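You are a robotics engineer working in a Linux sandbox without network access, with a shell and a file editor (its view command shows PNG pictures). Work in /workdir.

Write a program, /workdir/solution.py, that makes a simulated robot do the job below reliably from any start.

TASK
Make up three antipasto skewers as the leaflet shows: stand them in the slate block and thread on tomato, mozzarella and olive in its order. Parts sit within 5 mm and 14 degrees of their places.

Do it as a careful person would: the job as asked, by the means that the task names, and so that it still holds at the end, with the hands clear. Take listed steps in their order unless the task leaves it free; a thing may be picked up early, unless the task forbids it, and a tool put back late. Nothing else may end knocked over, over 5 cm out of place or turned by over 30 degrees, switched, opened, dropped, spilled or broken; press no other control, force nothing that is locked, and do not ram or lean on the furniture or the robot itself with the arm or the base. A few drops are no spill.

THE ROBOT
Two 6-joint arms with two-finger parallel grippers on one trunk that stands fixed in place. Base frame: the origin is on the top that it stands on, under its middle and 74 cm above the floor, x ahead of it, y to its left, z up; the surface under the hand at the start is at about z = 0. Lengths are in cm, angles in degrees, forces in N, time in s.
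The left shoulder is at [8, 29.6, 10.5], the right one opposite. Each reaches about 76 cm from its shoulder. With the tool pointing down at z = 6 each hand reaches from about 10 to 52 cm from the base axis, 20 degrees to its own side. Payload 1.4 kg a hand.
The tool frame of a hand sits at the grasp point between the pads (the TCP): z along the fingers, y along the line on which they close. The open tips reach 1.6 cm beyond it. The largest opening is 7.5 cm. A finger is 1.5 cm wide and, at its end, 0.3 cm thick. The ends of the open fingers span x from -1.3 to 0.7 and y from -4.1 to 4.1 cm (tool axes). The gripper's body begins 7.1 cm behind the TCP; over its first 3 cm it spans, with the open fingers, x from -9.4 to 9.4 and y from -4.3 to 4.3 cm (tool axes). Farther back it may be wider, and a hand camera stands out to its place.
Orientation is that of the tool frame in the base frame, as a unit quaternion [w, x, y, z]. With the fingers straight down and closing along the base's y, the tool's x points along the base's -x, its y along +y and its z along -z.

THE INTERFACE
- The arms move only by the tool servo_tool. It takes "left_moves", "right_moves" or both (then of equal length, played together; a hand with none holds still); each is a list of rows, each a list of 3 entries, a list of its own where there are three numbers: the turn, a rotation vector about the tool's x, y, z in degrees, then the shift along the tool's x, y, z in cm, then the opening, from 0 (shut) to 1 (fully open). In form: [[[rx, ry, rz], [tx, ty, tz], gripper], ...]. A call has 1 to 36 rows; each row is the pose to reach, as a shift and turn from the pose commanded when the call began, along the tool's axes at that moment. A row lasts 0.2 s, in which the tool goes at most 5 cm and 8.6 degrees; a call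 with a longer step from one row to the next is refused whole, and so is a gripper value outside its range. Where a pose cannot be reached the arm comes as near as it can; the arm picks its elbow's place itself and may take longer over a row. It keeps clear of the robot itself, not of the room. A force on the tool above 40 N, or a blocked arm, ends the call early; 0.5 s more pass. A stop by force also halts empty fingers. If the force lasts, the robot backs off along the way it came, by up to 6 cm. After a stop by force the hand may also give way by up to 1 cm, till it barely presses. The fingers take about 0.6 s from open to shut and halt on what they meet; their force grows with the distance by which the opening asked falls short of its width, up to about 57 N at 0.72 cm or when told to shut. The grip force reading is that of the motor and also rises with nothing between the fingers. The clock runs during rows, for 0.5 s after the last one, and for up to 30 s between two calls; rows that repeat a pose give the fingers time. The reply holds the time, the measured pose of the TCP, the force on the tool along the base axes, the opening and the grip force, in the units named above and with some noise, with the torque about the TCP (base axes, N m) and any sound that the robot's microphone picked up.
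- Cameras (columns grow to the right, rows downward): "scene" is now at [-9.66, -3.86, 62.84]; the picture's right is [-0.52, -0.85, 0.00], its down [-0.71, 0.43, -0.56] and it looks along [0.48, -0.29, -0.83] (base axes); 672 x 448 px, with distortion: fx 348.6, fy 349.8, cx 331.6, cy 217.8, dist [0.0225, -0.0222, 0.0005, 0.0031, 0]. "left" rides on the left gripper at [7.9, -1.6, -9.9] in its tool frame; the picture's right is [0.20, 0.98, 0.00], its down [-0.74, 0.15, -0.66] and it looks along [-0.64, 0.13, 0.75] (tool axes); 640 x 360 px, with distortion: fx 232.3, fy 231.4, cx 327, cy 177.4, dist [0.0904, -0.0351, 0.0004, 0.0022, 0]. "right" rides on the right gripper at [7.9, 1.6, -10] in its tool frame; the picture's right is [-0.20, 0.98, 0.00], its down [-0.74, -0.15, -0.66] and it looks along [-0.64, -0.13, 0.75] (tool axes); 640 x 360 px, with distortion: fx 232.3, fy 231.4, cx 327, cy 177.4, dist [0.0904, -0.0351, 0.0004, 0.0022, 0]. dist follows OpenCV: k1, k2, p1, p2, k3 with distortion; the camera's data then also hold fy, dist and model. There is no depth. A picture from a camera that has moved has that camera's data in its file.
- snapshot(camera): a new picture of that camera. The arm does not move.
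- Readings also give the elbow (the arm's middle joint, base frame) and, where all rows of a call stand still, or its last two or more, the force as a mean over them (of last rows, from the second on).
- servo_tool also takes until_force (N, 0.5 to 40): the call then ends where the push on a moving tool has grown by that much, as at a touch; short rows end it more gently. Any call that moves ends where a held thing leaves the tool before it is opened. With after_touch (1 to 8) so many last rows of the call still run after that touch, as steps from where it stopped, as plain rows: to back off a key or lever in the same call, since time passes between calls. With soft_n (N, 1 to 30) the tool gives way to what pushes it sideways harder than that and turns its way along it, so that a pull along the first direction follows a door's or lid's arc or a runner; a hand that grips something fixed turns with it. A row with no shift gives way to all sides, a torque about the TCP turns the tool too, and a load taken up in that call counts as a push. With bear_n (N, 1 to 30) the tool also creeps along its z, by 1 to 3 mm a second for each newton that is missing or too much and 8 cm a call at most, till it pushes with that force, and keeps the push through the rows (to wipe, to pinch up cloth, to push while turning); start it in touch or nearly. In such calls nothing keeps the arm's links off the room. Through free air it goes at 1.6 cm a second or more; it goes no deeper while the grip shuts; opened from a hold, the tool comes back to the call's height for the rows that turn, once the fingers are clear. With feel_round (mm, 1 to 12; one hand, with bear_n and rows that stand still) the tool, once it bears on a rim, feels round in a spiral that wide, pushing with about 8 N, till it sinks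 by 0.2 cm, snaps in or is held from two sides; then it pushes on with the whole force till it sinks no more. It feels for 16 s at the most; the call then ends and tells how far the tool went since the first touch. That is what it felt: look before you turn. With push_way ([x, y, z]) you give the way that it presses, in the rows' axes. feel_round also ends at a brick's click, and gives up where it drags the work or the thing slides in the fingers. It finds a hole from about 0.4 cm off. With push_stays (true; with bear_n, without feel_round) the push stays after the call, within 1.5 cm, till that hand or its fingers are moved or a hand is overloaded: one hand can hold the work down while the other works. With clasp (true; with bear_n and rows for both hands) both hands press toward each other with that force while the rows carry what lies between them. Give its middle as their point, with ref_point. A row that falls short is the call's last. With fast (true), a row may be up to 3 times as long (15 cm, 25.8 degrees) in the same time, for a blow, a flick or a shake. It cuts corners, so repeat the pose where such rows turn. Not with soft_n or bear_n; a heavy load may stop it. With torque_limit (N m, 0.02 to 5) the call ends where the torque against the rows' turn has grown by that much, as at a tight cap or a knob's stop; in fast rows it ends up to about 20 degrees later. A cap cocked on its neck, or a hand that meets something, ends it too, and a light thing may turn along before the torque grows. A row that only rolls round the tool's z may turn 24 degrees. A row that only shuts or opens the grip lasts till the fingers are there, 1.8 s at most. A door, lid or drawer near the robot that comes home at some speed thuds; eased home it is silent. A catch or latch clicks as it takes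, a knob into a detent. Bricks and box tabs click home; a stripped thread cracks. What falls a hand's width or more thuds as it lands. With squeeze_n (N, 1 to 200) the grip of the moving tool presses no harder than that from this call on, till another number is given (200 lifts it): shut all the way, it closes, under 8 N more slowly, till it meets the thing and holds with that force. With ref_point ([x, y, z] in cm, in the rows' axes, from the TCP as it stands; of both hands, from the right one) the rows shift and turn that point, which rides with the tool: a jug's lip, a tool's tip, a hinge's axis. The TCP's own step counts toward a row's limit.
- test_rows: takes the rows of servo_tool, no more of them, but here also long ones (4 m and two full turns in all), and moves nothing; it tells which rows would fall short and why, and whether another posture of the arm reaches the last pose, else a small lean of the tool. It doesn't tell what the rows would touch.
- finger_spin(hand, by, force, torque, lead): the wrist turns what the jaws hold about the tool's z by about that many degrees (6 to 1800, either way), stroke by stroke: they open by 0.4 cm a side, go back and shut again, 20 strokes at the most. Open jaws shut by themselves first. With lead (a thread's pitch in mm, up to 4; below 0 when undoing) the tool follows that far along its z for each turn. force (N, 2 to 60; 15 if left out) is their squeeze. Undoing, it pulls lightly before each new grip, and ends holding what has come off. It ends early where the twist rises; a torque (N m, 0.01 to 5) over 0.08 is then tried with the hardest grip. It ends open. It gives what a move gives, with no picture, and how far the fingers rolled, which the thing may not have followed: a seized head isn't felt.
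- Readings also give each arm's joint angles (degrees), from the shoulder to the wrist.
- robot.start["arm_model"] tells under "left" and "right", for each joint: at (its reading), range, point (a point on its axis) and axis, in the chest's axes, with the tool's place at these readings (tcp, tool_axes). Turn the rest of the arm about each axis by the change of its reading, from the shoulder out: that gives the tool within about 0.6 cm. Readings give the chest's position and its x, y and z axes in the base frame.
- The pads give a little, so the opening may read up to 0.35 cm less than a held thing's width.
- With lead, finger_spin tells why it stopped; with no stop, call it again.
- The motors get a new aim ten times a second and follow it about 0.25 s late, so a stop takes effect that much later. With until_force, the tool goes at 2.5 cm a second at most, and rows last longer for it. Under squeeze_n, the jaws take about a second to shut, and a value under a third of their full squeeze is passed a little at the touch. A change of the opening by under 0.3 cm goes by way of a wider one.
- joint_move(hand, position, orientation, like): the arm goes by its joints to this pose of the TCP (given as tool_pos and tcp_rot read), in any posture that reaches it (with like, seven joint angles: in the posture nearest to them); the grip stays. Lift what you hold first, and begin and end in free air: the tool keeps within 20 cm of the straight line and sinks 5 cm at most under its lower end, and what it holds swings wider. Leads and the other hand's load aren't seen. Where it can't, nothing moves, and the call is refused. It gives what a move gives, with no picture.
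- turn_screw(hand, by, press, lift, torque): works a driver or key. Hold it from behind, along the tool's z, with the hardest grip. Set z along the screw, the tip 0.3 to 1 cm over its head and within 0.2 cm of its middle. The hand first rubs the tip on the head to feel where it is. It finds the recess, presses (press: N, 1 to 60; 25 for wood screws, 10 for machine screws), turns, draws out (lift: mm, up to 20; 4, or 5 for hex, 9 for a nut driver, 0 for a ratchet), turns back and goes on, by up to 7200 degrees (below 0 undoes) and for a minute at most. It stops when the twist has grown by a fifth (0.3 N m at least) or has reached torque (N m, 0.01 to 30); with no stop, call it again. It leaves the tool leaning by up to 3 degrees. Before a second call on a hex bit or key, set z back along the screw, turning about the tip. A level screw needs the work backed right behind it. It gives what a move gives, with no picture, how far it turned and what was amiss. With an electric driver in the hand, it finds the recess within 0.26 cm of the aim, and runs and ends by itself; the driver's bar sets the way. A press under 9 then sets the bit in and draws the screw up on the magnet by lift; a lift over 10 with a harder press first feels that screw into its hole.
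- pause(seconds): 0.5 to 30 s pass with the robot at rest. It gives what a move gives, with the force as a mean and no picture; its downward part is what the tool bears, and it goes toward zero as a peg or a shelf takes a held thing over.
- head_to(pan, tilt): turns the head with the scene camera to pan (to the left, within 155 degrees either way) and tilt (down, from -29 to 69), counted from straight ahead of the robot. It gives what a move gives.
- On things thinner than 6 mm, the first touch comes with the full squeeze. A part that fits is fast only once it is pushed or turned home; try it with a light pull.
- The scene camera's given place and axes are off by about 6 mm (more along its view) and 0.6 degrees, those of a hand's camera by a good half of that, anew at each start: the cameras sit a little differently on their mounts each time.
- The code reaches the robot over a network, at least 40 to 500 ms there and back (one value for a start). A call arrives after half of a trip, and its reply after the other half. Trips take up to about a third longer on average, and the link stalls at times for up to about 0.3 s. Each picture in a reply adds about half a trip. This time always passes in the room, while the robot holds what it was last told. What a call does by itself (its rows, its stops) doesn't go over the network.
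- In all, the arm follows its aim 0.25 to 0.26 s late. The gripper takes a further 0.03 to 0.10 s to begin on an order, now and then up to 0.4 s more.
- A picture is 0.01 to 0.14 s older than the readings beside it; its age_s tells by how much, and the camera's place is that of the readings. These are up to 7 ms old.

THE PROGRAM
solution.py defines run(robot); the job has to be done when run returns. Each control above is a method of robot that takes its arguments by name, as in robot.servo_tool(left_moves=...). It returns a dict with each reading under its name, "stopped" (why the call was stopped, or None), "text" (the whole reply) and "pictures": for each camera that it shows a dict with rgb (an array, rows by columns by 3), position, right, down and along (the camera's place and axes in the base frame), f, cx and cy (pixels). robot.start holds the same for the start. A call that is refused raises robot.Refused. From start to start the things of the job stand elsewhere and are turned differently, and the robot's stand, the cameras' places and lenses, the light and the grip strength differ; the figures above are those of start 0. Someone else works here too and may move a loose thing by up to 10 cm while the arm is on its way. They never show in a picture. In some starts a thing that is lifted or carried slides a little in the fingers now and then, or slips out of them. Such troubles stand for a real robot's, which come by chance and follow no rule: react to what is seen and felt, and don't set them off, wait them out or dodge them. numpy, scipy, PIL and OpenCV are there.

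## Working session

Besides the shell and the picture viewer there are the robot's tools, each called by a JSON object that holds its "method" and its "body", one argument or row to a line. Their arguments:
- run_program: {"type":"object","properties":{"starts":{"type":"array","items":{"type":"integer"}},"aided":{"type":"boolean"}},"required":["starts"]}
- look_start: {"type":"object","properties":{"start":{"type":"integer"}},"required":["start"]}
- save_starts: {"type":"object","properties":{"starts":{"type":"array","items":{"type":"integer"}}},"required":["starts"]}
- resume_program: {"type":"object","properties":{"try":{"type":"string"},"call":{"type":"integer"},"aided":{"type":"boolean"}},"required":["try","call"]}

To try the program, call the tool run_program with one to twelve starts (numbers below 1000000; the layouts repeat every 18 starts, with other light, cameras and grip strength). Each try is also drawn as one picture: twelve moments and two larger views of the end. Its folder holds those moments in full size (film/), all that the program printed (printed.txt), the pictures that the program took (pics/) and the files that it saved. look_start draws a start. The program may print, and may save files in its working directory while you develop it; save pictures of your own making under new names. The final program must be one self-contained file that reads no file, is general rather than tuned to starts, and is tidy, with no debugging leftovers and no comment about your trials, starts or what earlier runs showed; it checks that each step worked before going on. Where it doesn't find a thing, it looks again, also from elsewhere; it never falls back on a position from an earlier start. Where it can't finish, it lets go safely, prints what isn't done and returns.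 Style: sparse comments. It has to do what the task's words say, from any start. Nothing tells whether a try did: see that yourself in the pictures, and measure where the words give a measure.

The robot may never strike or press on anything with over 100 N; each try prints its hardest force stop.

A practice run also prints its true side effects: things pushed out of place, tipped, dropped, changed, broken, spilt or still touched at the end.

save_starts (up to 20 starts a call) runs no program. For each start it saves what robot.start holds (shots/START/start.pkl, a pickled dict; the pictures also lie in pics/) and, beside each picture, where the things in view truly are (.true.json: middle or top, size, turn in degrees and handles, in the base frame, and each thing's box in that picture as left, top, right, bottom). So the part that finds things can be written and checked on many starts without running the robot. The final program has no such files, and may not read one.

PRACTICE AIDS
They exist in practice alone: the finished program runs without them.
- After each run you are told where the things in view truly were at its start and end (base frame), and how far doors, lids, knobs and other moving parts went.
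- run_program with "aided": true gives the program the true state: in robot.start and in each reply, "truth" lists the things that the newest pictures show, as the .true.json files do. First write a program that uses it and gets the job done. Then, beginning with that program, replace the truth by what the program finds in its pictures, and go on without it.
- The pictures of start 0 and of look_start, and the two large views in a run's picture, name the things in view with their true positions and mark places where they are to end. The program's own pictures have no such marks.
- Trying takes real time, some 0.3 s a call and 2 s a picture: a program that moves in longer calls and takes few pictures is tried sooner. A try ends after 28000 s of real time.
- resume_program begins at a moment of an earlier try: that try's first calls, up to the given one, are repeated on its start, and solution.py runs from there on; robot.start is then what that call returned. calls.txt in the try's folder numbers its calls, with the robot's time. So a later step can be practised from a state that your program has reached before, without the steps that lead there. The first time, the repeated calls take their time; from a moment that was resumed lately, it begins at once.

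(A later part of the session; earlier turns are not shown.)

```bash
cd /workdir && cat dev/p5_world.py dev/p6_eye.py
```

```text
# ---------------------------------------------------------------- what is in the way

WORK_RADIUS = 52.0
HOPELESS = -5.0
GROUNDS = ("table", "skewer", "slate")
HEAD_POST = np.array([0.0, 0, 4]), np.array([-13.0, 0, 60])


class Setback(Exception):
    """A step that did not work."""


def box_distance(points, size):
    d = np.abs(points - [0, 0, size[2] / 2]) - np.array(size) / 2
    return norm(np.maximum(d, 0)) + np.minimum(d.max(-1), 0)


def rod_distance(points, a, b):
    run, d = b - a, points - a
    t = np.clip(np.sum(d * run, -1) / (np.sum(run * run, -1) + 1e-9), 0, 1)
    return norm(d - t[..., None] * run)


def leaflet_distance(points):
    a, _, _, d = LEAFLET_FACE
    front = (points - a) @ unit(np.cross([1.0, 0, 0], d - a))
    back = (points - d) @ unit(np.cross(d - LEAFLET_FOOT[3], [1.0, 0, 0]))
    profile = np.maximum(np.maximum(front, back), points[..., 2] - d[2]) - 0.3
    side = np.abs(points[..., 0]) - abs(d[0])
    return np.hypot(np.maximum(profile, 0), np.maximum(side, 0)) + np.minimum(np.maximum(profile, side), 0)


class Piece:
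    """A piece of food by its centre and bore, or a skewer by its handle's end and its pin."""

    def __init__(self, kind, point, axis=UP, doubt=0.0, on=None):
        self.kind, self.point, self.axis = kind, np.array(point, float), unit(axis)
        self.doubt, self.on = doubt, on
        self.view = self.latest = None
        self.looks = self.sightings = self.failures = 0
        self.tried = []

    def along(self, distance):
        return self.point + np.multiply.outer(distance, self.axis)

    def seen_from(self, pose):
        return Piece(self.kind, pose.local(self.point), self.axis @ pose.R)

    def edges(self, eye):
        if self.kind == "skewer":
            return handle_edges(self.point, self.axis, eye, max(BLOCKS[self.on][2] - self.point[2], 0) if self.on else 0)
        return food_edges(self.kind, self.point, self.axis, eye)

    def pixels(self, view, scale):
        """The outline in a view, scaled about its middle."""
        rim = view.project(self.edges(view.pose.p)[0])
        return rim.mean(0) + scale * (rim - rim.mean(0))

    def fitted(self, view, shift, swivel=0.01, slide=0.01, depth=0.01, blur=0.35, pivot=None,
               reaches=(7, 5, 3, 2, 2), shaded=False):
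        """The piece as a view shows it, and the fit. It may have shifted by so much, swivelled about the
        pivot, and slid along its axis and the line of sight; edges may seem off all round by the blur.
        A shaded piece's underside is left out."""
        pivot = self.point if pivot is None else pivot
        sight = unit(self.point - view.pose.p)
        view = view.seeking(self.kind, self.pixels(view, 0.6))
        used = unit(self.edges(view.pose.p)[0] - self.point)[:, 2] > (-0.3 if shaded else -2)

        def moved(x):
            M = turn(x[3:6])
            return Piece(self.kind, pivot + M @ (self.along(x[6]) - pivot) + x[:3] + x[7] * sight, M @ self.axis, on=self.on)

        def outline(x):
            uv, normal = view.outline(*moved(x).edges(view.pose.p))
            normal *= np.sign(np.sum(normal * (uv - uv.mean(0)), 1))[:, None]
            return (uv + x[8] * normal)[used], normal[used]

        blur = 0.01 if self.kind == "skewer" else blur
        spread = np.r_[np.broadcast_to(shift, 3), np.broadcast_to(swivel, 3), slide, depth, blur]
        fit = Fit(view, outline, np.zeros(9), spread, reaches)
        return moved(fit.x), fit

    def rods(self):
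        if self.kind != "skewer":
            return [(self.point, self.point, max(SHAPES[self.kind][0], SHAPES[self.kind][2]))]
        return [(self.along(HANDLE_RADIUS), self.along(HANDLE_LENGTH), HANDLE_RADIUS),
                (self.point, self.along(SKEWER_LENGTH), 0.5)]


class Table:
    def __init__(self):
        self.plans, self.pieces, self.rods = {}, [], []

    def pose(self, name):
        return Pose.flat(*self.plans[name])

    def shift(self, move):
        """Moves all that is known but slate and holder, and what stands in them."""
        for name in {"board", "leaflet"} & set(self.plans):
            self.plans[name] = (move @ self.pose(name)).plan()
        for piece in self.pieces:
            if piece.on is None:
                piece.point = move(piece.point)

    def place(self, name, plan):
        """Gives a block a new plan; what stands in it goes along."""
        move = Pose.flat(*plan) @ self.pose(name).inv()
        for piece in self.pieces:
            if piece.on == name:
                piece.point, piece.axis = move(piece.point), move.R @ piece.axis
        self.plans[name] = plan

    def loose(self, kind):
        return [p for p in self.pieces if p.kind == kind and p.on != "slate"]

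    def standing(self, point):
        """The skewer in the slate under a point, and what is on it."""
        return [p for p in self.pieces if p.on == "slate" and norm((p.point - point)[:2]) < 2]

    def hull(self, name):
        if name == "leaflet":
            return self.pose(name)(np.r_[LEAFLET_FACE, LEAFLET_FOOT])
        x, y, z = BLOCKS[name]
        return self.pose(name)(box_corners([-x / 2, -y / 2, 0], [x / 2, y / 2, z]))

    def food_at(self, view, kind, uv):
        """The piece that best explains a blob: standing or lying, on the table or on a block."""
        found = []
        for axis in (UP, *about(2, np.arange(0, 180, 36.0))[:, :, 0]):
            for level in (0.0, BOARD[2], HOLDER[2], SLATE[2]):
                point = view.on_level(uv, level + half_height(kind, axis))
                if any(self.level(p) == level for p in ring(point, 1.5, 8)[0]):
                    piece, fit = Piece(kind, point, axis).fitted(view, [1, 1, 0.2], [0.01, 0.01, 20],
                                                                 reaches=(5, 3, 2, 2), shaded=kind == "mozzarella")
                    doubt = fit.surprise ** 2 + 2 * (self.level(piece.point) != level) + 2 * (axis[2] == 0)
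                    found.append((fit.count - doubt, piece, fit))
            _, piece, fit = max(found, key=lambda f: f[0])
            if kind != "olive" or fit.share > 0.93:
                break
        inside, outside = piece.pixels(view, 0.6), piece.pixels(view, 1.5)
        if (fit.count >= 13 and fit.share > 0.5 and view.share(inside, kind) > 0.5
                and view.share(outside, kind) < 0.35 and view.share(outside, *GROUNDS) > 0.5):
            gap = view.pose.p - piece.point
            piece.doubt = 0.009 * max(norm(gap), 18) * (norm(gap) / max(gap[2], 1)) ** 1.5
            return piece

    def take_stock(self, view, reach):
        """Brings the list of loose food within this reach of the camera up to date with a view."""
        source = view
        view = view.without([rod for p in self.pieces if p.on for rod in p.rods()],
                            [self.hull(name) for name in ("leaflet", "holder") if name in self.plans])
        for kind in SHAPES:
            known = self.loose(kind)
            found = [self.food_at(view, kind, uv) for uv in food_blobs(view, kind, reach)]
            found = [p for p in found if p and norm(p.point - self.pose("slate").p) < WORK_RADIUS]
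            for old, new in sorted(itertools.product(known, found), key=lambda k: norm((k[0].point - k[1].point)[:2])):
                gap = old.point - new.point
                if old in known and new in found and norm(gap[:2]) < 1.5 + 1.5 * max(old.doubt, new.doubt):
                    known.remove(old)
                    found.remove(new)
                    old.view, old.latest, old.sightings = source, new, old.sightings + 1
                    aside = norm(np.cross(gap, unit(new.point - view.pose.p)))
                    if new.doubt < 1.3 * old.doubt or aside > 0.8 + new.doubt:
                        old.point, old.doubt = new.point, new.doubt
            self.pieces += [Piece(kind, p.point, UP, p.doubt) for p in found]
            for piece in known:
                spot = piece.pixels(view, 0.7)
                grounds = GROUNDS if self.level(piece.point) == SLATE[2] else GROUNDS[:2]
                if (norm(piece.point - view.pose.p) < reach and view.shows(spot).all()
                        and view.share(spot, *grounds) - view.share(spot, kind) > 0.75):
                    self.pieces.remove(piece)

    def level(self, point):
        """Height of the surface at a place."""
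        for name, size in BLOCKS.items():
            if name in self.plans and np.all(np.abs(self.pose(name).local(point)[:2]) < np.array(size[:2]) / 2):
                return size[2]
        return 0.0

    def distance(self, points, skip=()):
        near = points[..., 2].copy()
        for name, size in BLOCKS.items():
            if name in self.plans:
                near = np.minimum(near, box_distance(self.pose(name).local(points), size))
        if "leaflet" in self.plans:
            near = np.minimum(near, leaflet_distance(self.pose("leaflet").local(points)) - 0.7)
        for a, b, r in self.rods + [rod for p in self.pieces if p not in skip for rod in p.rods()]:
            near = np.minimum(near, rod_distance(points, a, b) - r)
        return near


class Mover:
    """Plans and runs an arm's moves among the things on the table."""

    def __init__(self, arm, other, table):
        self.arm, self.other, self.table = arm, other, table
        self.random = np.random.default_rng(0)

    def distance(self, points, skip):
        """From the things, the head's post and the other arm."""
        near = np.minimum(self.table.distance(points, skip), rod_distance(points, *HEAD_POST) - 2.5)
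        near = np.minimum(near, rod_distance(points, np.zeros(3), 6 * UP) - 5.4)
        balls, sizes, _, _ = self.other.body(self.other.q, self.other.width)
        for ball, size in [*zip(balls[0, -9:], sizes[-9:]), *zip(balls[0, :-9:5], sizes[:-9:5] + 2.5)]:
            near = np.minimum(near, norm(points - ball) - size)
        return near

    def own_distance(self, points, shoulder, elbow):
        foot = self.arm.base * [1, 1, 0]
        return np.min([rod_distance(points, foot, self.arm.base) - 4.5, box_distance(points - foot, (7.5, 20.5, 1.6)),
                       rod_distance(points, shoulder[:, None], elbow[:, None]) - 3.5], 0)

    def room(self, q, width=None, skip=(), slack=0):
        """For each set of joint angles, the least clearance as a share of the wanted one: of the
        hand as it is, or of the empty hand with this opening."""
        arm = self.arm
        centres, radii, wanted, upper_arm = arm.body(q, width or max(arm.opening, arm.width), laden=not width)
        gaps = self.distance(centres, skip) - radii
        gaps[:, :-8] = np.minimum(gaps, (self.own_distance(centres, *upper_arm) - radii) / 2)[:, :-8]
        return np.where(arm.allows(np.atleast_2d(q), slack), 0, -9) + (gaps / wanted).min(1)

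    def sight_room(self, q, point):
        """For each set of joint angles, by how much the hand camera's line to a point clears all else."""
        arm = self.arm
        tool = arm.tool(q)
        spots = point + np.linspace(0.12, 0.9, 9)[:, None] * (tool.p + tool.R @ arm.mount.p - point)[:, None]
        skip = [p for p in self.table.pieces if norm((p.point - point)[:2]) < 2]
        return np.minimum(self.distance(spots, skip), self.own_distance(spots, *forward(q, arm.base)[2][:2]) - 1.5).min(1)

    def raised(self, q, by):
        tool = self.arm.tool(q)
        return np.clip(self.arm.reach(tool.p + by * UP, tool.R), self.arm.low, self.arm.high)

    def detours(self, start, goal):
        yield []
        step = self.arm.tool(goal).p[2] - self.arm.tool(start).p[2]
        for h in (2, 5, 9, 14, 20):
            first, last = self.raised(start, h + max(step, 0)), self.raised(goal, h + max(-step, 0))
            yield from ([first], [last], [first, last])
        for k in range(260):
            points = [self.raised(q, self.random.uniform(0, 16)) for q in (start, goal)]
            points.insert(1, self.raised((start + goal) / 2, self.random.uniform(5, 25)))
            spread = np.outer([0.3, 1, 0.3], [10, 15, 15, 15, 15, 15]) * (0.5 + k / 130)
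            yield list(np.clip(points + self.random.normal(0, spread), self.arm.low + 1, self.arm.high - 1))

    def route(self, goal):
        """Points of a way to the goal that nowhere comes closer to things than its ends have to."""
        arm = self.arm
        start = np.clip(arm.commanded(), arm.low, arm.high)
        best, found = -0.5, None
        for k, points in enumerate(self.detours(start, goal)):
            path = np.array([start] + arm.steps(points + [goal], 1.3, start))
            room = self.room(path, slack=4)
            gone = np.r_[0, np.cumsum(norm(np.diff(forward(path, arm.base)[0], axis=0)))]
            wanted = np.minimum(np.minimum(room[0] + gone / 10, room[-1] + (gone[-1] - gone) / 10), 2)
            margin = ((room - wanted) / np.maximum(wanted, 0.6)).min()
            if margin > best:
                best, found = margin, points + [goal]
            if best > -0.15 - k / 1000:
                break
        return found

    def choose(self, R, worth, *stations):
        """Of these attitudes the worthiest, by its index, in which the tool gets to its place at each
        station in turn without the robot meeting itself. None if there is none."""
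        arm = self.arm
        for _ in range(16):
            k = worth.argmax()
            if worth[k] < HOPELESS:
                break
            first, *rest = (arm.solve(places[k], R[k]) for places in stations)
            way = self.route(first)
            if way is not None:
                way = arm.steps(way)
                way = way[::-max(len(way) // 12, 1)][::-1] + [q + t * RUN_UP for q in rest for t in (-1, 0.7)]
                text = arm.robot.test_rows(**{arm.side + "_moves": arm.rows(way, arm.opening)})["text"]
                if "fall short" not in text:
                    return k
                note("    test", text)
            like = Rotation.from_matrix(R @ R[k].T).magnitude() / 0.3 + norm(stations[0] - stations[0][k]) / 10
            worth = worth - 0.6 * np.exp(-like ** 2)
            worth[k] = 2 * HOPELESS
        return None

    def escape(self):
        """Lifts the hand a little, or moves it aside where that gains room sooner."""
        arm, tool = self.arm, self.arm.tool()
        ways = attitude(*grid(np.arange(0, 360, 20.0), [90, 120, 150, 180]))[..., 2]
        rooms = [self.room([arm.reach(tool.p + d * way, tool.R) for way in ways], slack=4) for d in (1, 2, 4, 7)]
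        arm.straight(7 * ways[np.argmax(np.minimum(rooms, 3).mean(0) + 0.5 * ways[:, 2])])

    def swing(self, goal):
        """Travels to these joint angles, with the first joint turned aside if there is too little room."""
        goals = goal + np.outer([0, 5, -5, 10, -10, 20, -20, 30, -30], np.eye(6)[0])
        self.travel(goals[np.minimum(self.room(goals), 2.5).argmax()])

    def travel(self, goal):
        arm = self.arm
        points = self.route(goal)
        if points is None:
            raise Setback("no free way for the arm")
        arm.sync()
        path = []
        for q in points:
            path += arm.steps([q], 3.0, path[-1] if path else None) + [q]
        stopped = arm.play(path)
        if stopped:
            raise Setback("the arm was stopped on its way: " + stopped)


# ---------------------------------------------------------------- measuring with the hand camera

class Eye:
    """Keeps the arm's calibration and the places of slate and holder up to date, picture by picture."""

    MARKERS = ("slate", "holder")

    def __init__(self, arm, table):
        self.arm, self.table = arm, table
        self.n = len(CAL_SPREAD)
        self.cov = np.diag(np.r_[CAL_SPREAD, np.zeros(6)] ** 2)
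        self.cov[self.n:, self.n:] = np.kron([[1, 0.8], [0.8, 1]], 0.8 ** 2 * np.eye(3))
        # Whatever the joints' errors are, the read position is about right in the middle of the work.
        slate = table.pose("slate").p
        q = arm.solve(slate + 10 * UP, attitude(heading(slate - arm.base), 15))
        mix = np.eye(self.n + 6)
        mix[21:24, :9] = np.transpose([arm.tool(q).p - arm.tool(q, e).p for e in np.eye(self.n)[:9]])
        self.cov = mix @ self.cov @ mix.T
        self.locked = set()

    def span(self, name):
        k = self.n + 3 * self.MARKERS.index(name)
        return slice(k, k + 3)

    def forgetting(self, span, spread):
        cov = self.cov.copy()
        cov[span, :] = cov[:, span] = 0
        cov[span, span] = np.diag(np.square(spread))
        return cov

    def camera(self, x):
        return self.arm.tool(cal=x[:self.n]) @ self.arm.eye(x[:self.n])

    def state(self):
        return np.concatenate([self.arm.cal] + [self.table.plans[name] for name in self.MARKERS])

    def fit(self, view, name, cov, start=None):
        mean = self.state()
        points, tangents = edges_of(name, (mean if start is None else start)[self.span(name)], view)

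        def outline(x):
            pose = Pose.flat(*x[self.span(name)])
            return view.at(self.camera(x)).outline(pose(points), tangents @ pose.R.T)

        return Fit(view, outline, mean, cov, (5, 3, 2, 2) if start is None else (8, 6, 4, 3, 2, 2), start)

    def rough(self, view, name, plan, cov):
        """The state that brings a marker to where the view shows it."""
        corners = box_corners(*np.outer([-0.5, 0.5], BLOCKS[name]) + [0, 0, BLOCKS[name][2] / 2])[1::2]
        uv, x, root = view.project(Pose.flat(*plan)(corners)), self.state(), np.linalg.cholesky(cov)

        def misses(e):
            y = x + root @ e
            return np.r_[e, (view.at(self.camera(y)).project(Pose.flat(*y[self.span(name)])(corners)) - uv).ravel() / 4]

        return x + root @ least_squares(misses, np.zeros(len(x)), max_nfev=6).x

    def search(self, view, name):
        """Fits of a marker from where its colour shows: as it stood, and then as if it had been moved."""
        old = self.table.plans[name]
        plan, score = find_block([view], BLOCKS[name], COLOURS[name], norm(GRID - old[:2]) < 14 + BLOCKS[name][0] / 2)
        yaw = old[2] + wrap(plan[2] - old[2], 180)
        for cov in (self.cov, self.forgetting(self.span(name), [5, 5, 15])) if score > 0.25 else ():
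            for slide in ((0, 0), (-1.5, 0), (1.5, 0), (0, -1), (0, 1), (-3, 0), (3, 0), (-5, 0), (5, 0)):
                fit = self.fit(view, name, cov, self.rough(view, name, np.r_[Pose.flat(*plan)([*slide, 0])[:2], yaw], cov))
                if fit.surprise < 5 and fit.count > (30 if cov is self.cov else 60):
                    yield fit

    def sight(self, view, name):
        """Corrects the state by a marker. Tells whether it matched, or None if too little of it shows."""
        view.pose = self.camera(self.state())
        fit = self.fit(view, name, self.cov)
        if fit.seen > 30 and fit.share < 0.88:
            for other in self.search(view, name):
                fit = max(fit, other, key=lambda f: f.merit)
                if fit.share > 0.88:
                    break
            note("      searched", name, fit.seen, fit.count, fit.x[self.span(name)] - self.table.plans[name])
        note("    sight", name, fit.seen, fit.count, round(fit.surprise, 1)) if fit.seen else None
        if fit.count >= (10 if name in self.locked else 60) and fit.share > 0.78 and fit.surprise < 7:
            self.arm.cal, self.cov = fit.x[:self.n], (fit.cov + fit.cov.T) / 2
            self.locked.add(name)
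            for each in self.MARKERS:
                self.table.place(each, fit.x[self.span(each)])
            return True
        return False if fit.seen >= 20 and fit.share < 0.5 else None

    def look(self, held=None):
        arm = self.arm
        arm.cal[15:21] = 0
        self.cov = self.forgetting(slice(15, 21), CAL_SPREAD[15:21])
        self.cov[:6, :6] += np.eye(6) * 0.02 ** 2
        view = arm.look()
        things = self.table.pieces + ([held.seen_from(arm.tool().inv())] if held else [])
        clear = view.without([rod for thing in things for rod in thing.rods()])
        view.sighted = {name: self.sight(clear, name) for name in self.MARKERS}
        view.pose = self.camera(self.state())
        return view
```

```bash
cd /workdir && sed -n 1,330p dev/p7_job.py
```

```text
# ---------------------------------------------------------------- the job

FOLDED = np.array([-32.0, 92.0, 80.0])
YAWS = np.arange(-100, 101, 10.0)
PITCHES = np.arange(-45, 56, 5.0)
# Where a thing is to sit in the tool frame, and how far up a skewer is held.
PAD = np.array([-0.1, 0.0, 0.85])
SKEWER_HOLD = 8.6
# Places in the hand camera's picture, right and down, at which a thing may be looked at, and what each costs.
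SPOTS = np.array([[0, -0.33, 0], [0, -0.55, 0.2], [0, -0.1, 0.25], [-0.55, -0.4, 0.45], [0.55, -0.4, 0.45]])
# Offsets at which one try after the other seeks a hole or a pin.
PROBES = np.array([[0, 0, 0]] * 2 + list(about(2, np.arange(6) * 137.5)[:, :, 0]))


def opening_for(kind):
    return 3.0 if kind == "skewer" else 2 * SHAPES[kind][0] + 1.7


def lean_of(axis):
    """The pitch at which the tool holds this axis of its own frame upright."""
    return wrap(np.degrees(np.arctan2(-axis[..., 0], -axis[..., 2])), 180)


def resting(kind, axis):
    """The way a piece rests whose bore is about along this axis."""
    if abs(axis[2]) > 0.87:
        return UP
    return unit(axis * [1, 1, 0]) if kind == "olive" or abs(axis[2]) < 0.25 else axis


class Job:
    def __init__(self, robot):
        self.robot = robot
        self.arms = [Arm(robot, side) for side in ("left", "right")]
        self.table = Table()
        self.arm = self.mover = self.eye = self.held = None
        self.stacks = [[] for _ in SLATE_HOLES]
        self.head_error = Pose.flat(0, 0, 0)
        self.cleared = []
        self.offered = False

    # ---- looking

    def head_view(self, pan):
        self.robot.head_to(pan=float(pan), tilt=54)
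        view = View(self.robot.snapshot(camera="scene")["pictures"]["scene"])
        post = [(np.zeros(3), 3 * UP, 6.5), (np.zeros(3), np.array([-9.0, 0, 40]), 3.0)]
        view = view.without([rod for arm in self.arms for rod in arm.rods()] + post, [arm.plate() for arm in self.arms])
        return self.anchored(view.at(self.head_error @ view.pose))

    def anchored(self, view):
        """A head view moved so that it shows the slate at its known place, if it shows it well."""
        table = self.table
        if "slate" in table.plans:
            fit = refine_plan(view.without([rod for p in table.pieces for rod in p.rods()]), "slate", table.plans["slate"], 1.5)
            note("    anchor", fit.count, fit.seen, fit.x - table.plans["slate"])
            if fit.count > 70 and fit.share > 0.7:
                view.pose, view.weight = table.pose("slate") @ Pose.flat(*fit.x).inv() @ view.pose, 1.0
        return view

    def find(self, name, views):
        table = self.table
        views = [v.without(hulls=[table.hull("leaflet")] if "leaflet" in table.plans else []) for v in views]
        if name == "leaflet":
            plan, score = find_leaflet(views)
        else:
            near = norm(GRID - table.plans["slate"][:2]) < 42 if name != "slate" else norm(GRID) < 70
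            plan, score = find_block(views, BLOCKS[name], COLOURS[name], near)
        fit, _ = max(((refine_plan(v, name, plan, 1.5), v.weight) for v in views), key=lambda f: f[0].merit * f[1])
        note("find", name, plan, round(score, 2), fit.x, round(fit.share, 2), fit.count)
        if score > 0.45 and fit.share > 0.45:
            table.plans[name] = fit.x

    def swing_aside(self, by, pan=0):
        """Turns the folded working arm, so that the head sees what it hid."""
        arm = self.arm
        toward = heading(self.table.pose("slate").p - arm.base)
        self.mover.swing(np.r_[toward + by * -np.sign(arm.base[1]), FOLDED, 0, 0])
        return self.head_view(heading(self.table.pose("slate").p + [10, 0, 0]) + pan)

    def survey(self):
        table = self.table
        self.find("leaflet", [self.head_view(pan) for pan in (-50, 0, 50)])
        for arm, other in itertools.permutations(self.arms):
            mover = Mover(arm, other, table)
            mover.escape()
            mover.swing(np.r_[arm.q[0], FOLDED, arm.q[4:]])
        views = [self.head_view(pan) for pan in (50, 0, -50)]
        table.plans.clear()
        for name in ("leaflet", "slate"):
            self.find(name, views)
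        if "slate" not in table.plans:
            raise Setback("the slate block was not found")
        self.arm, other = sorted(self.arms, key=lambda arm: norm(table.pose("slate").p - arm.base))
        self.mover = Mover(self.arm, other, table)
        views = [self.anchored(view) for view in views] + [self.swing_aside(by) for by in (50, -50)]
        for name in ("leaflet", "holder", "board"):
            table.plans.pop(name, None)
            self.find(name, views)
        if "holder" not in table.plans:
            raise Setback("the skewers were not found")
        table.pieces = [Piece("skewer", table.pose("holder")([x, 0, HOLDER_FLOOR]), on="holder") for x in HOLDER_HOLES]
        for view in views:
            table.take_stock(view, 125)
        self.eye = Eye(self.arm, table)

    def look(self, stock=False):
        view = self.eye.look(self.held)
        if stock:
            table = self.table
            if "board" in table.plans:
                clear = view.without([rod for p in table.pieces for rod in p.rods()])
                fit = refine_plan(clear, "board", table.plans["board"], 0.7)
                if fit.count > 55 and fit.share > 0.72:
                    table.plans["board"] = fit.x
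            table.take_stock(view.without(self.in_hand().rods()) if self.held else view, 45)
            audit(table)
        return view

    def view_from(self, point, distance, side, slant, stock=True):
        """Brings the hand camera before a point, to look at it from as nearly this side and slant as it can."""
        arm = self.arm
        out = heading(point - arm.base)
        yaws, pitches, spots = grid(np.arange(-180, 180, 12.0), np.arange(-30, 56, 5.0), range(len(SPOTS)))
        R, rays = attitude(out + yaws, pitches), unit(np.c_[SPOTS[spots, :2], np.ones(len(spots))])
        places = point - np.einsum("nij,nj->ni", R, arm.mount(distance * rays))
        sights = np.einsum("nij,nj->ni", R, rays @ arm.mount.R.T)
        q = arm.solve(places, R)
        able = arm.allows(q)
        R, places, q = R[able], places[able], q[able]
        worth = -(angle(sights, attitude(out + side, slant)[:, 2]) / 50 + SPOTS[spots, 2] + np.abs(yaws - side) / 400)[able]
        if able.any():
            room = self.mover.room(q)
            worth += np.minimum(room, 2) - 9 * (room < 1) + np.clip(self.mover.sight_room(q, point) - 1.2, -3, 0)
        k = self.mover.choose(R, worth, places) if able.any() else None
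        if k is None:
            raise Setback("there is no room to look")
        self.mover.travel(q[k])
        return self.look(stock)

    def calibrate(self):
        table = self.table
        first = table.pose("slate")
        slate, holder = first.p, table.pose("holder").p
        views = [(slate, 34, 0, 37), (slate, 29, -55, 37), (slate, 29, 55, 37), ((slate + holder) / 2, 31, 0, 52)]
        good = 0
        for view in views + [(slate, 38, side, 47) for side in (30, -30, 70, -70)]:
            with contextlib.suppress(Setback):
                good += good < 4 and self.view_from(*view, stock=False).sighted["slate"] is True
        if good < 2:
            raise Setback("the hand camera could not make out the slate")
        self.head_error = table.pose("slate") @ first.inv()
        table.shift(self.head_error)
        audit(table)

    def examine(self, piece):
        """Finds how a piece's bore runs, by its dark mouth or by a lying olive's outline. Tells whether it did."""
        misses = 0
        for side, slant in ((0, 30), (75, 45), (-75, 45), (40, 55), (-40, 55), (0, 57)):
            view = self.view_from(piece.point, 21, side, slant)
            if piece.view is not view and self.track(view, piece, 0.6) is None:
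                misses += 1
                if misses == 2 or piece not in self.table.pieces:
                    raise self.lost(piece)
                continue
            shown = piece.latest if piece.view is view else piece
            axis, dark = find_bore(view, shown)
            note("examine", piece.kind, piece.view is view, piece.point, axis, round(dark, 2), shown.axis, true_near(piece.kind, piece.point))
            keep("examine", view, kind=piece.kind, point=shown.point, axis=axis if dark > 0.75 else shown.axis)
            lying = piece.view is view and abs(shown.axis[2]) < 0.5
            if dark > 0.75 or lying:
                piece.axis = resting(piece.kind, shown.axis if lying and (dark < 0.75 or abs(axis[2]) < 0.87) else axis)
                return True
        return False

    def lost(self, piece):
        if piece.on is None and piece in self.table.pieces:
            self.table.pieces.remove(piece)
        return Setback(f"the {piece.kind} is no longer where it was")

    def track(self, view, piece, spread, rise=0.0):
        """Follows a piece in a close view. Gives how much too high it seems, as the arm may be off here,
        or None if it is gone."""
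        kind = piece.kind
        if kind == "skewer":
            rest = piece.point[2]
            new, fit = piece.fitted(view, [spread, spread, 0.01])
        else:
            rest = self.table.level(piece.point) + half_height(kind, piece.axis)
            guess = np.r_[piece.point[:2], rest + rise]
            if piece.view is view:
                sight = unit(piece.latest.point - view.pose.p)
                guess = view.pose.p + sight * (sight @ (guess - view.pose.p))
            lying = kind == "olive" and abs(piece.axis[2]) < 0.5
            new, fit = Piece(kind, guess, piece.axis).fitted(view, spread, [0.01, 0.01, 10 if lying else 0.01],
                                                             depth=0.3, blur=0.6, shaded=not lying)
        coloured = kind == "skewer" or view.share(new.pixels(view, 0.6), kind) > 0.4
        note("track", piece.kind, fit.count, fit.seen, coloured, new.point - piece.point, new.point, angle(new.axis, piece.axis).round(), true_near(piece.kind, piece.point))
        keep("track", view, kind=piece.kind, point=new.point, axis=new.axis, on=piece.on)
        if piece not in self.table.pieces or fit.seen >= 12 and (fit.share < 0.5 or not coloured):
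            return None
        if fit.count < 12:
            return rise
        piece.point, piece.axis = np.r_[new.point[:2], rest], new.axis
        return np.clip(new.point[2] - rest, -0.35, 0.8)

    def is_there(self, view, piece, within):
        """Whether the view shows a piece at its place."""
        new, fit = piece.fitted(view, 0.15, reaches=(5, 3, 2, 2), shaded=True)
        coloured = piece.kind == "skewer" or view.share(piece.pixels(view, 0.5), piece.kind) > 0.5
        note("there", piece.kind, fit.count, round(fit.share, 2), coloured, new.point - piece.point, true_near(piece.kind, piece.point))
        keep("there", view, kind=piece.kind, point=new.point, axis=new.axis, on=piece.on)
        return coloured and fit.count >= 8 and fit.share > 0.75 and norm(new.point - piece.point) < within

    # ---- planning grasps

    def rooms(self, points, R, width, skip, back=(0,), up=()):
        """The least room of tool poses, also when drawn back along the fingers or lifted."""
        spots = [points - b * R[..., 2] + 0.3 * UP for b in back] + [points + u * UP for u in up]
        return np.min([self.mover.room(self.arm.solve(p, R), width, skip) for p in spots], 0)

    def grasp_point(self, piece):
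        return piece.along(SKEWER_HOLD if piece.kind == "skewer" else 0.0)

    def grasp_room(self, piece, R):
        lift = (2.5, 5.5) if piece.kind == "skewer" else (2.5,)
        return self.rooms(self.grasp_point(piece) - R @ PAD, R, opening_for(piece.kind), [piece], (0, 1.5, 3.5, 7), lift)

    def square_grasps(self, piece):
        """Attitudes in which the fingers close level and across a piece's bore."""
        out = heading(piece.point - self.arm.base)
        yaws = out + YAWS if abs(piece.axis[2]) > 0.87 else heading(piece.axis) + np.array([0.0, 180])
        return attitude(*grid(yaws, PITCHES))

    def odd_grasps(self, piece):
        """Attitudes of any kind in which the arm reaches a piece."""
        yaws, pitches, rolls = self.mover.random.uniform([-180, -45, -20], [180, 58, 20], (100000, 3)).T
        R = attitude(yaws, pitches) @ about(2, rolls)
        return R[self.arm.allows(self.arm.solve(self.grasp_point(piece) - R @ PAD, R))][:2500]

    def rated(self, piece, R):
        """Room, lean and worth of grasps, which is less with the wrist turned or the arm stretched."""
        q, room = self.arm.solve(self.grasp_point(piece) - R @ PAD, R), self.grasp_room(piece, R)
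        worth = np.minimum(room, 1.2) - np.abs(q[:, 5]) / 250 + np.minimum(q[:, 2] - 36, 0) / 30
        for tried in piece.tried:
            worth -= 0.6 * np.exp(-(Rotation.from_matrix(R @ tried.T).magnitude() / 0.4) ** 2)
        return room, lean_of(piece.axis @ R), worth

    def seat(self, hole, kind):
        """Where the next piece comes to rest on a skewer, or the skewer in its hole."""
        stack = self.stacks[hole]
        if kind == "skewer":
            return Piece(kind, self.table.pose("slate")([SLATE_HOLES[hole], 0, SLATE_FLOOR]), on="slate")
        below = sum(2 * SHAPES[p.kind][2] for p in stack[1:])
        return Piece(kind, stack[0].along(HANDLE_LENGTH + below + SHAPES[kind][2]), on="slate")

    def release_height(self, hole, kind):
        """As low as a piece can be taken before the pin comes near the palm."""
        return max(self.seat(hole, kind).point[2] + 0.3, SLATE_FLOOR + SKEWER_LENGTH - 6.0)

    def deliveries(self, hole, kind, lean):
        """Attitudes to bring a thing held with this lean to its place, their worth, and the tool's
        highest and lowest place there."""
        if kind == "skewer":
            point = self.seat(hole, kind).along(norm(self.held.point - PAD) if self.held else SKEWER_HOLD)
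            up = (2.5, 5)
        else:
            tip = self.stacks[hole][0].along(SKEWER_LENGTH)
            point = np.r_[tip[:2], self.release_height(hole, kind)]
            up = tip[2] - point[2] + np.array([-2, 2, 4.5])
        R = attitude(heading(point - self.arm.base) + YAWS, np.full(len(YAWS), lean))
        low = point - R @ PAD
        room = self.rooms(low, R, opening_for(kind), self.stacks[hole], (0, 3, 6), up)
        return R, np.minimum(room, 1.5) - np.abs(YAWS) / 150 - 9 * (room < 0.6), low + up[-1] * UP, low

    def delivery(self, hole):
        R, *rest = self.deliveries(hole, self.held.kind, lean_of(self.held.axis))
        k = self.mover.choose(R, *rest)
        if k is None:
            raise Setback(f"the {self.held.kind} sits badly in the hand")
        return R[k]

    def direct_grasps(self, piece, hole):
        """Attitudes to take a piece straight to its place, and their worth."""
        R = self.square_grasps(piece)
        room, lean, worth = self.rated(piece, R)
        worth -= np.abs(lean - 18) / 50
        worth[(room < 0.5) | (lean < 4) | (lean > 41) | (abs(piece.axis[2]) < 0.87)] = -9
        for step in set(np.round(lean[worth > HOPELESS] / 5)):
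            worth[np.round(lean / 5) == step] += min(self.deliveries(hole, piece.kind, 5 * step)[1].max(), 1.0)
        return R, worth

    def moving_grasps(self, piece):
        """Attitudes to move a piece, if possible so that it can be stood up, and their worth."""
        R = np.r_[self.square_grasps(piece), self.odd_grasps(piece)]
        room, lean, worth = self.rated(piece, R)
        skew = np.abs(R[..., 1] @ piece.axis)
        worth += np.where((lean > -58) & (lean < 61) & (skew < 0.26), 2 - np.abs(lean - 10) / 60, 0)
        return R, worth - np.abs(R[:, 2, 1]) - np.minimum(skew, 1 - skew) - 9 * (room < 0.1)

    def grasp(self, piece, R, worth):
        """The best of these attitudes that the robot agrees to, or None."""
        places = self.grasp_point(piece) - R @ PAD
        k = self.mover.choose(R, worth, places - 7 * R[..., 2], places)
        if k is not None:
            note("  grasp", piece.kind, piece.point, "lean", lean_of(piece.axis @ R[k]).round(), "pitch", lean_of(R[k][2]).round(), "yaw", wrap(heading(R[k][:, 1]) - 90 - heading(piece.point - self.arm.base)).round(), worth[k].round(2))
        return None if k is None else R[k]

    def parking(self):
        """A free spot and a tool pose to set the held food down, standing if the hand can turn it so."""
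        arm, table, held = self.arm, self.table, self.held
        spots = list(self.cleared)
        if "board" in table.plans:
            spots += list(table.pose("board")([[x, y, BOARD[2]] for x in (-6, 0, 6) for y in (-6, 0, 6)]))
        yaws, pitches = grid(YAWS[::2], PITCHES)
        tilt = np.degrees(np.arccos(np.abs(attitude(yaws, pitches) @ held.axis)[:, 2]))
        yaws, pitches, tilt = (v[(tilt < 17) | (tilt > 80)] for v in (yaws, pitches, tilt))
        options = []
        for spot in spots:
            R = attitude(heading(spot - arm.base) + yaws, pitches)
            places = spot + np.outer(half_height(held.kind, R @ held.axis), UP) - R @ held.point
            room = self.rooms(places, R, opening_for(held.kind), [], (0, 3, 7), (3,))
            free = min(norm(p.point - spot) for p in table.pieces)
            worth = (np.minimum(room, 1.2) - 12 * (room < 0.4) - 12 * (free < 4.5) + min(free, 8) / 10
                     + np.where(tilt < 17, 3 - tilt / 12, 0) - np.abs(yaws) / 250 - abs(norm(spot - arm.base) - 33) / 40)
            options.append((R, worth, places))
        R, worth, places = joined(options)
        k = self.mover.choose(R, worth, places + 4 * UP, places)
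```

```bash
cd /workdir && sed -n 330,640p dev/p7_job.py; cat dev/xbase.py; cat tmp/sum.py
```

```text
        k = self.mover.choose(R, worth, places + 4 * UP, places)
        if k is None:
            raise Setback(f"there is no room to put the {held.kind} down")
        note("parking", worth[k].round(2), places[k], R[k] @ held.axis, held.axis)
        return Pose(places[k], R[k])

    # ---- handling

    def hold(self, piece):
        self.held = piece
        rods = piece.rods() if piece else []
        self.arm.load = np.array([[*p, r] for a, b, r in rods
                                  for p in np.linspace(a, b, 1 + int(norm(b - a)))]).reshape(-1, 4)

    def in_hand(self):
        return self.held.seen_from(self.arm.tool().inv())

    def feel(self):
        """Checks by the fingers' opening that the thing is still held."""
        kind = self.held.kind
        if self.arm.width < (0.07 if kind == "skewer" else SHAPES[kind][0]):
            self.hold(None)
            raise Setback(f"the {kind} is not in the hand")

    def regard(self, fresh=False):
        """Looks at the held thing and corrects where it sits in the hand."""
        self.feel()
        view = self.look()
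        tool, seen, kind, looks = self.arm.tool(), self.in_hand(), self.held.kind, self.held.looks
        # Food stands out before the fingers, which hide only a part of its outline.
        whole, shown = (view, 1.0) if kind == "skewer" else (view.unmasked(), 0.8)
        if fresh:
            new, fit = seen.fitted(whole, 0.2, 1.5, 0.1, depth=0.2, pivot=tool(PAD))
        else:
            new, fit = seen.fitted(whole, 0.1, 0.5, 0.05, pivot=tool(PAD), reaches=(4, 3, 2, 2))
        sight = unit(seen.point - view.pose.p)
        depth = (new.point - seen.point) @ sight
        new.point -= sight * depth * looks / (looks + 1)
        if fit.share < 0.8 * shown:
            other, trial = self.slid(whole, seen)
            if trial.merit > 1.4 * fit.merit:
                note("SLID", kind, fit.count, fit.seen, trial.count, trial.seen, other.point - seen.point, angle(other.axis, seen.axis).round())
                new, fit, looks = other, trial, -1
        note("  regard", kind, round(fit.share, 2), fit.count, "moved", tool.R.T @ (new.point - seen.point), "depth", round(depth, 2), "at", tool.local(new.point), self.arm.width)
        keep("held", view, kind=kind, point=new.point, axis=new.axis, tool=(tool.p, tool.R))
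        if fit.share > 0.55 * shown:
            self.hold(new.seen_from(tool))
            self.held.looks = looks + 1
        return view

    def slid(self, view, seen):
        """The best fit of the held thing from other places between the pads."""
        tool = self.arm.tool()
        if seen.kind == "skewer":
            starts = [Piece(seen.kind, tool(PAD) + M @ (seen.along(s) - tool(PAD)), M @ seen.axis)
                      for s in np.arange(-4, 2.1, 0.6) for M in (turn(a * tool.R[:, 1]) for a in range(-16, 17, 4))]
        else:
            starts = [Piece(seen.kind, tool(PAD + [x, 0, z]), seen.axis)
                      for x, z in zip(*grid(np.linspace(-1.4, 1.4, 8), np.linspace(-1.2, 1.2, 7)))]
        fits = [start.fitted(view, 0.15, 1.5, 0.2, pivot=tool(PAD), reaches=(5, 3, 2, 2)) for start in starts]
        return max(fits, key=lambda f: f[1].merit - f[1].surprise)

    def pick(self, piece, R):
        arm, kind = self.arm, piece.kind
        arm.opening, rise = opening_for(kind), 0.0
        piece.tried.append(R)
        self.mover.travel(arm.solve(self.grasp_point(piece) - R @ PAD - 7 * R[:, 2], R))
        for back, spread in ((2.5, 0.4), (0, 0.25)):
            before = heading(piece.axis)
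            rise = self.track(self.look(stock=True), piece, spread, rise)
            if rise is None:
                raise self.lost(piece)
            if abs(piece.axis[2]) < 0.5:
                R = about(2, wrap(heading(piece.axis) - before, 180)) @ R
            if self.grasp_room(piece, R[None])[0] < -0.3:
                raise Setback(f"something is in the way of the {kind}")
            goal = self.grasp_point(piece) + rise * UP - R @ PAD - back * R[:, 2]
            stopped = arm.straight(goal - arm.tool().p) if back else arm.settle(Pose(goal, R), within=0.12, tries=3)
            if stopped:
                raise Setback(f"the hand was stopped before the {kind}: {stopped}")
        arm.grip(0, squeeze_n=200 if kind == "skewer" else 10)
        self.hold(piece.seen_from(arm.tool().shifted(-rise * UP)))
        self.feel()
        self.table.pieces.remove(piece)
        if kind != "skewer":
            self.cleared.append(np.r_[piece.point[:2], self.table.level(piece.point)])
        arm.straight((5.5 if kind == "skewer" else 4) * UP, 0.8)
        self.regard(fresh=True)

    def align(self, R, target, within):
        """Settles the held thing, upright, at a point that target() gives anew after each look."""
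        arm = self.arm
        for k in range(7):
            axis = R @ self.held.axis
            upright = swing(axis, UP * np.sign(axis[2])) @ R
            pose = Pose(target() - upright @ self.held.point, upright)
            if self.rooms(pose.p, pose.R, arm.width + 0.1, self.table.standing(target()))[0] < 0.2:
                raise Setback(f"the {self.held.kind} sits badly in the hand")
            if norm(pose(self.held.point) - self.in_hand().point) > 2.5 or angle(upright[:, 2], arm.tool().R[:, 2]) > 6:
                self.mover.travel(arm.reach(pose.p + 2 * UP, pose.R))
            arm.settle(pose, self.held.point, within * 0.7)
            view = self.regard()
            if view.sighted["slate"] is False:
                raise Setback("the slate is no longer where it was")
            miss = self.in_hand().point - target()
            note("align", miss, true_offset(self.held.kind, self.in_hand(), target(), view))
            if norm(miss[:2]) < within + 0.015 * k and abs(miss[2]) < 0.4:
                return view
        raise Setback(f"the {self.held.kind} could not be lined up")

    def let_go(self, away):
        arm = self.arm
        arm.sync()
        arm.grip(opening_for(self.held.kind))
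        self.hold(None)
        arm.straight(away)

    def put_down(self):
        arm = self.arm
        pose = self.parking()
        self.mover.travel(arm.solve(pose.p + 4 * UP, pose.R))
        self.look(stock=True)
        self.regard()
        arm.settle(pose.shifted(1.4 * UP), within=0.3, tries=1)
        arm.straight(-1.7 * UP, 0.3, until_force=5)
        self.feel()
        piece = self.in_hand()
        piece.axis, piece.doubt, piece.sightings = resting(piece.kind, piece.axis), 1.0, 1
        self.let_go(5 * UP)
        self.table.pieces.append(piece)

    def stand(self, hole):
        arm, R = self.arm, self.delivery(hole)
        for offset in 0.15 * PROBES:
            self.align(R, lambda: self.seat(hole, "skewer").along(SLATE[2] - SLATE_FLOOR + 0.55) + offset, 0.05)
            self.offered = True
            stopped = arm.straight(-2.5 * UP, 0.3, until_force=7)
            self.feel()
            view = self.look()
            starts = [Piece("skewer", self.seat(hole, "skewer").along(z), on="slate") for z in np.arange(0, 2.2, 0.35)]
            seen, fit = max((s.fitted(view, 0.1, slide=0.2, reaches=(4, 3, 2, 2)) for s in starts), key=lambda f: f[1].share)
            note("down", bool(stopped), self.in_hand().point - self.seat(hole, "skewer").point, seen.point - self.seat(hole, "skewer").point, fit.count, fit.seen)
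            keep("down", view, kind="skewer", point=seen.point, axis=seen.axis, on="slate")
            if fit.share > 0.6 and seen.point[2] < SLATE[2] - 0.8:
                return
            self.touched(view, SLATE[2])
        raise Setback("the skewer would not go into its hole")

    def touched(self, view, height):
        """Corrects the held thing's distance from the camera by a touch at a known height, and backs off."""
        seen, looks = self.in_hand(), self.held.looks
        sight = unit(seen.point - view.pose.p)
        if abs(height - seen.point[2]) < 0.7:
            seen.point += sight * 0.8 * (seen.point[2] - height)
            note("touched", height, self.in_hand().point[2], seen.point - self.in_hand().point)
            self.hold(seen.seen_from(self.arm.tool()))
            self.held.looks = looks + 10
        self.arm.sync()
        self.arm.straight(2.5 * UP, 0.8)
        self.regard()

    def thread(self, hole):
        arm, kind, skewer = self.arm, self.held.kind, self.stacks[hole][0]
        touch = skewer.along(SKEWER_LENGTH)[2] + SHAPES[kind][2]
        R = self.delivery(hole)
        for _ in range(2):
            self.align(R, lambda: np.r_[skewer.point[:2], touch + 0.7], 0.08)
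            self.offered = True
            stopped = arm.straight(-2.8 * UP, 0.3, until_force=6)
            view = self.regard()
            note("onto", bool(stopped), self.in_hand().point[2] - touch, arm.force, true_near(kind, self.in_hand().point))
            if self.in_hand().point[2] < touch - 1.3:
                arm.sync()
                stopped = arm.straight((self.release_height(hole, kind) - self.in_hand().point[2]) * UP, 0.5, until_force=6)
                note("lowered", bool(stopped), self.in_hand().point[2], arm.force)
                return
            self.touched(view, touch)
        raise Setback(f"the {kind} would not go onto the pin")

    def search(self, kind):
        """Looks for a kind of piece with the head, and then with the hand round the slate."""
        table = self.table
        for by, pan in itertools.product((50, -50), (0, 45, -45)):
            if not table.loose(kind):
                table.take_stock(self.swing_aside(by, pan), 125)
        for x, y in itertools.product((0, -18, 18), (10, -10, 24, -24)):
            if not table.loose(kind):
                with contextlib.suppress(Setback):
                    self.view_from(table.pose("slate")([x, y, 1.5]), 30, 0, 30)
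        if not table.loose(kind):
            raise Setback(f"no {kind} was found")

    def fetch(self, kind, hole):
        """Takes up the handiest piece of a kind, after moving it if it lies badly."""
        for _ in range(4):
            self.search(kind)
            piece = max(self.table.loose(kind), key=lambda p: (max(self.direct_grasps(p, hole)[1].max(), -1)
                                                               - 2 * p.failures - 3 * (p.sightings == 0)))
            piece.failures += 1
            known = kind == "skewer" or self.examine(piece)
            R = self.grasp(piece, *self.direct_grasps(piece, hole)) if known else None
            if R is not None:
                return self.pick(piece, R)
            R = self.grasp(piece, *self.moving_grasps(piece))
            if R is None:
                raise Setback(f"there is no room to grasp the {kind}")
            self.pick(piece, R)
            self.put_down()
        raise Setback(f"the {kind} could not be taken well")

    def regroup(self):
        """After a setback: lifts the hand clear, puts food down and looks the table over again."""
        arm = self.arm
        arm.sync()
        with contextlib.suppress(Setback):
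            if self.held:
                self.feel()
        if not self.held:
            arm.grip(max(arm.width + 1, 3.5))
        arm.straight(np.clip(22 - arm.tool().p[2], 1, 12) * UP)
        if self.held and self.held.kind != "skewer":
            self.put_down()
        elif not self.held:
            for by in (50, -50):
                self.table.take_stock(self.swing_aside(by), 125)
            audit(self.table)

    def seated(self, hole, kind):
        """Whether the piece has come to its place, seen from here or else from other sides."""
        seat = self.seat(hole, kind)
        self.table.pieces.append(seat)
        for side in (None, 0, 60, -60):
            with contextlib.suppress(Setback):
                view = self.look() if side is None else self.view_from(seat.along(2 * (kind == "skewer")), 24, side, 57, False)
                if self.is_there(view, seat, 0.6):
                    self.stacks[hole].append(seat)
                    return True
        self.table.pieces.remove(seat)
        return False

    def place(self, kind, hole):
        self.offered, trouble = False, None
        for _ in range(10):
            try:
                if trouble:
                    self.regroup()
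                if not self.offered or self.held:
                    if not self.held:
                        self.fetch(kind, hole)
                    self.stand(hole) if kind == "skewer" else self.thread(hole)
                    self.let_go(-7 * self.arm.tool().R[:, 2])
                self.offered = False
                if self.seated(hole, kind):
                    note("PLACED", kind, hole)
                    return
                raise Setback(f"the {kind} did not stay in its place")
            except Setback as why:
                note("SETBACK", why)
                trouble = why
        raise trouble

    def inspect(self):
        """The threaded pieces that no last look shows in their place."""
        unseen = [piece for stack in self.stacks for piece in stack[1:]]
        for side in (0, 50, -50, 90, -90):
            if unseen:
                with contextlib.suppress(Setback):
                    view = self.view_from(self.table.pose("slate").p + 8 * UP, 27, side, 62, stock=False)
                    for piece in list(unseen):
                        nearer = [p for p in self.table.pieces if norm(p.point - view.pose.p) < norm(piece.point - view.pose.p)]
                        clear = view.without([rod for p in nearer if p.kind != "skewer" for rod in p.rods()])
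                        if clear.share(piece.pixels(view, 0.6), piece.kind) > 0.5:
                            unseen.remove(piece)
                    note("inspect", len(unseen))
        return unseen

    def withdraw(self):
        """Puts down what is held and folds the arm away."""
        with contextlib.suppress(Setback):
            if self.held:
                self.put_down()
        for by in (-50, 50, 0):
            with contextlib.suppress(Setback):
                self.swing_aside(by)
                return

    def run(self):
        steps = [(kind, hole) for layer in (("skewer",) * 3, *LAYERS) for hole, kind in enumerate(layer)]
        try:
            self.survey()
            self.calibrate()
            while steps:
                self.place(*steps[0])
                del steps[0]
            unseen = self.inspect()
            if unseen:
                raise Setback("the last look did not show in place: " + ", ".join(p.kind for p in unseen))
            print("All three skewers are made up.")
            note("DONE")
        except (Setback, self.robot.Refused) as why:
            print("Not done:", why)
            note("NOT DONE", why)
            for kind, hole in steps:
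                print(f"  still missing: {kind} at hole {hole + 1}")
        if self.mover:
            self.withdraw()


import pickle, traceback, time
np.set_printoptions(precision=2, suppress=True, linewidth=200, legacy="1.25")
OUT = open("out.txt", "w"); KEEP = []; TRUTHS = []
def note(*a):
    print(SPY.n, *a, file=OUT, flush=True)
def keep(tag, view, **k):
    KEEP.append(dict(tag=tag, n=SPY.n, shot=SPY.shots, pose=(view.pose.p, view.pose.R), truth=SPY.truth, hidden=np.packbits(view.hidden > 0), **{a: copy.deepcopy(b) for a, b in k.items()}))
class Spy:
    shots = 0
    def __init__(s, r):
        s.r, s.start, s.Refused, s.n, s.truth, s.last = r, r.start, r.Refused, 0, r.start.get("truth"), None
    def __getattr__(s, name):
        def call(**k):
            s.n += 1; s.shots += name == 'snapshot'
            res = getattr(s.r, name)(**k)
            s.truth = res.get("truth") or s.truth
            if name != "snapshot": s.last = res
            else: TRUTHS.append((s.n, s.truth))
            if res.get("stopped") and "as was asked" not in res["stopped"]: note("   CALL", name, "stopped:", res["stopped"])
            if "sound" in res.get("text", "") or "heard" in res.get("text", ""): note("   SOUND", [l for l in res["text"].split("\n") if "sound" in l or "heard" in l])
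            return res
        return call
def true_things(name=None):
    t = SPY.truth or []; t = t["things"] if isinstance(t, dict) else t
    return [x for x in t if name is None or name in x["name"]]
def true_near(name, p):
    L = [t for t in true_things(name) if "tub" not in t["name"] and "jar" not in t["name"]]
    if not L: return None
    t = min(L, key=lambda t: norm(np.array(t["centre"]) - p))
    return np.array(t["centre"]), t["tilt"]
def true_offset(kind, seen, target, view):
    if kind == "skewer" or not true_things("skewer") or not true_near(kind, seen.point): return ""
    f, tilt = true_near(kind, seen.point); s, _ = true_near("skewer", np.r_[target[:2], 7.7])
    F = about(2, heading(seen.point - view.pose.p)); d = f - s - 6.7 * UP; mine = seen.point - np.r_[target[:2], 14.4]
    return "TRUE off", (d @ F), "err", (mine - d) @ F, tilt
def audit(table):
    if not SPY.truth: return
    out = []
    for name in table.plans:
        t = true_things(name)
        if t: out.append((name, table.plans[name][:2] - t[0]["centre"][:2], round(wrap(table.plans[name][2] - t[0]["yaw"], 90), 1)))
    bad = [(p.kind, p.point, p.point - true_near(p.kind, p.point)[0]) for p in table.pieces if not p.on and p.kind != "skewer" and true_near(p.kind, p.point) and norm(p.point - true_near(p.kind, p.point)[0]) > 1.2]
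    note("      audit", *["%s %s %s" % o for o in out], [len(table.loose(k)) for k in SHAPES])
def run(robot):
    global SPY
    SPY = Spy(robot)
    t0 = time.process_time()
    try:
        Job(SPY).run()
    except Exception:
        note(traceback.format_exc())
    note("cpu", time.process_time() - t0, "pictures", SPY.shots)
    pickle.dump(KEEP, open("keep.pkl", "wb")); pickle.dump(TRUTHS, open("truths.pkl", "wb"))
import sys,glob,re
for d in sorted(glob.glob('/workdir/runs/%s_start*'%sys.argv[1]),key=lambda s:int(s.split('start')[1])):
    L=open(d+'/out.txt').read().split('\n')
    print('==',d.split('/')[-1],'placed',sum('PLACED' in l for l in L),[l for l in L if ' cpu ' in l], 'aligns',sum(' align ' in l for l in L))
    for i,l in enumerate(L):
        if re.search(r'SETBACK|SLID|CALL|SOUND|touched|parking|Error|Setback:|PLACED.*False|MOVED|TURNED| test |NOT ',l): print('   ',l[:int(sys.argv[2]) if len(sys.argv)>2 else 170])
```

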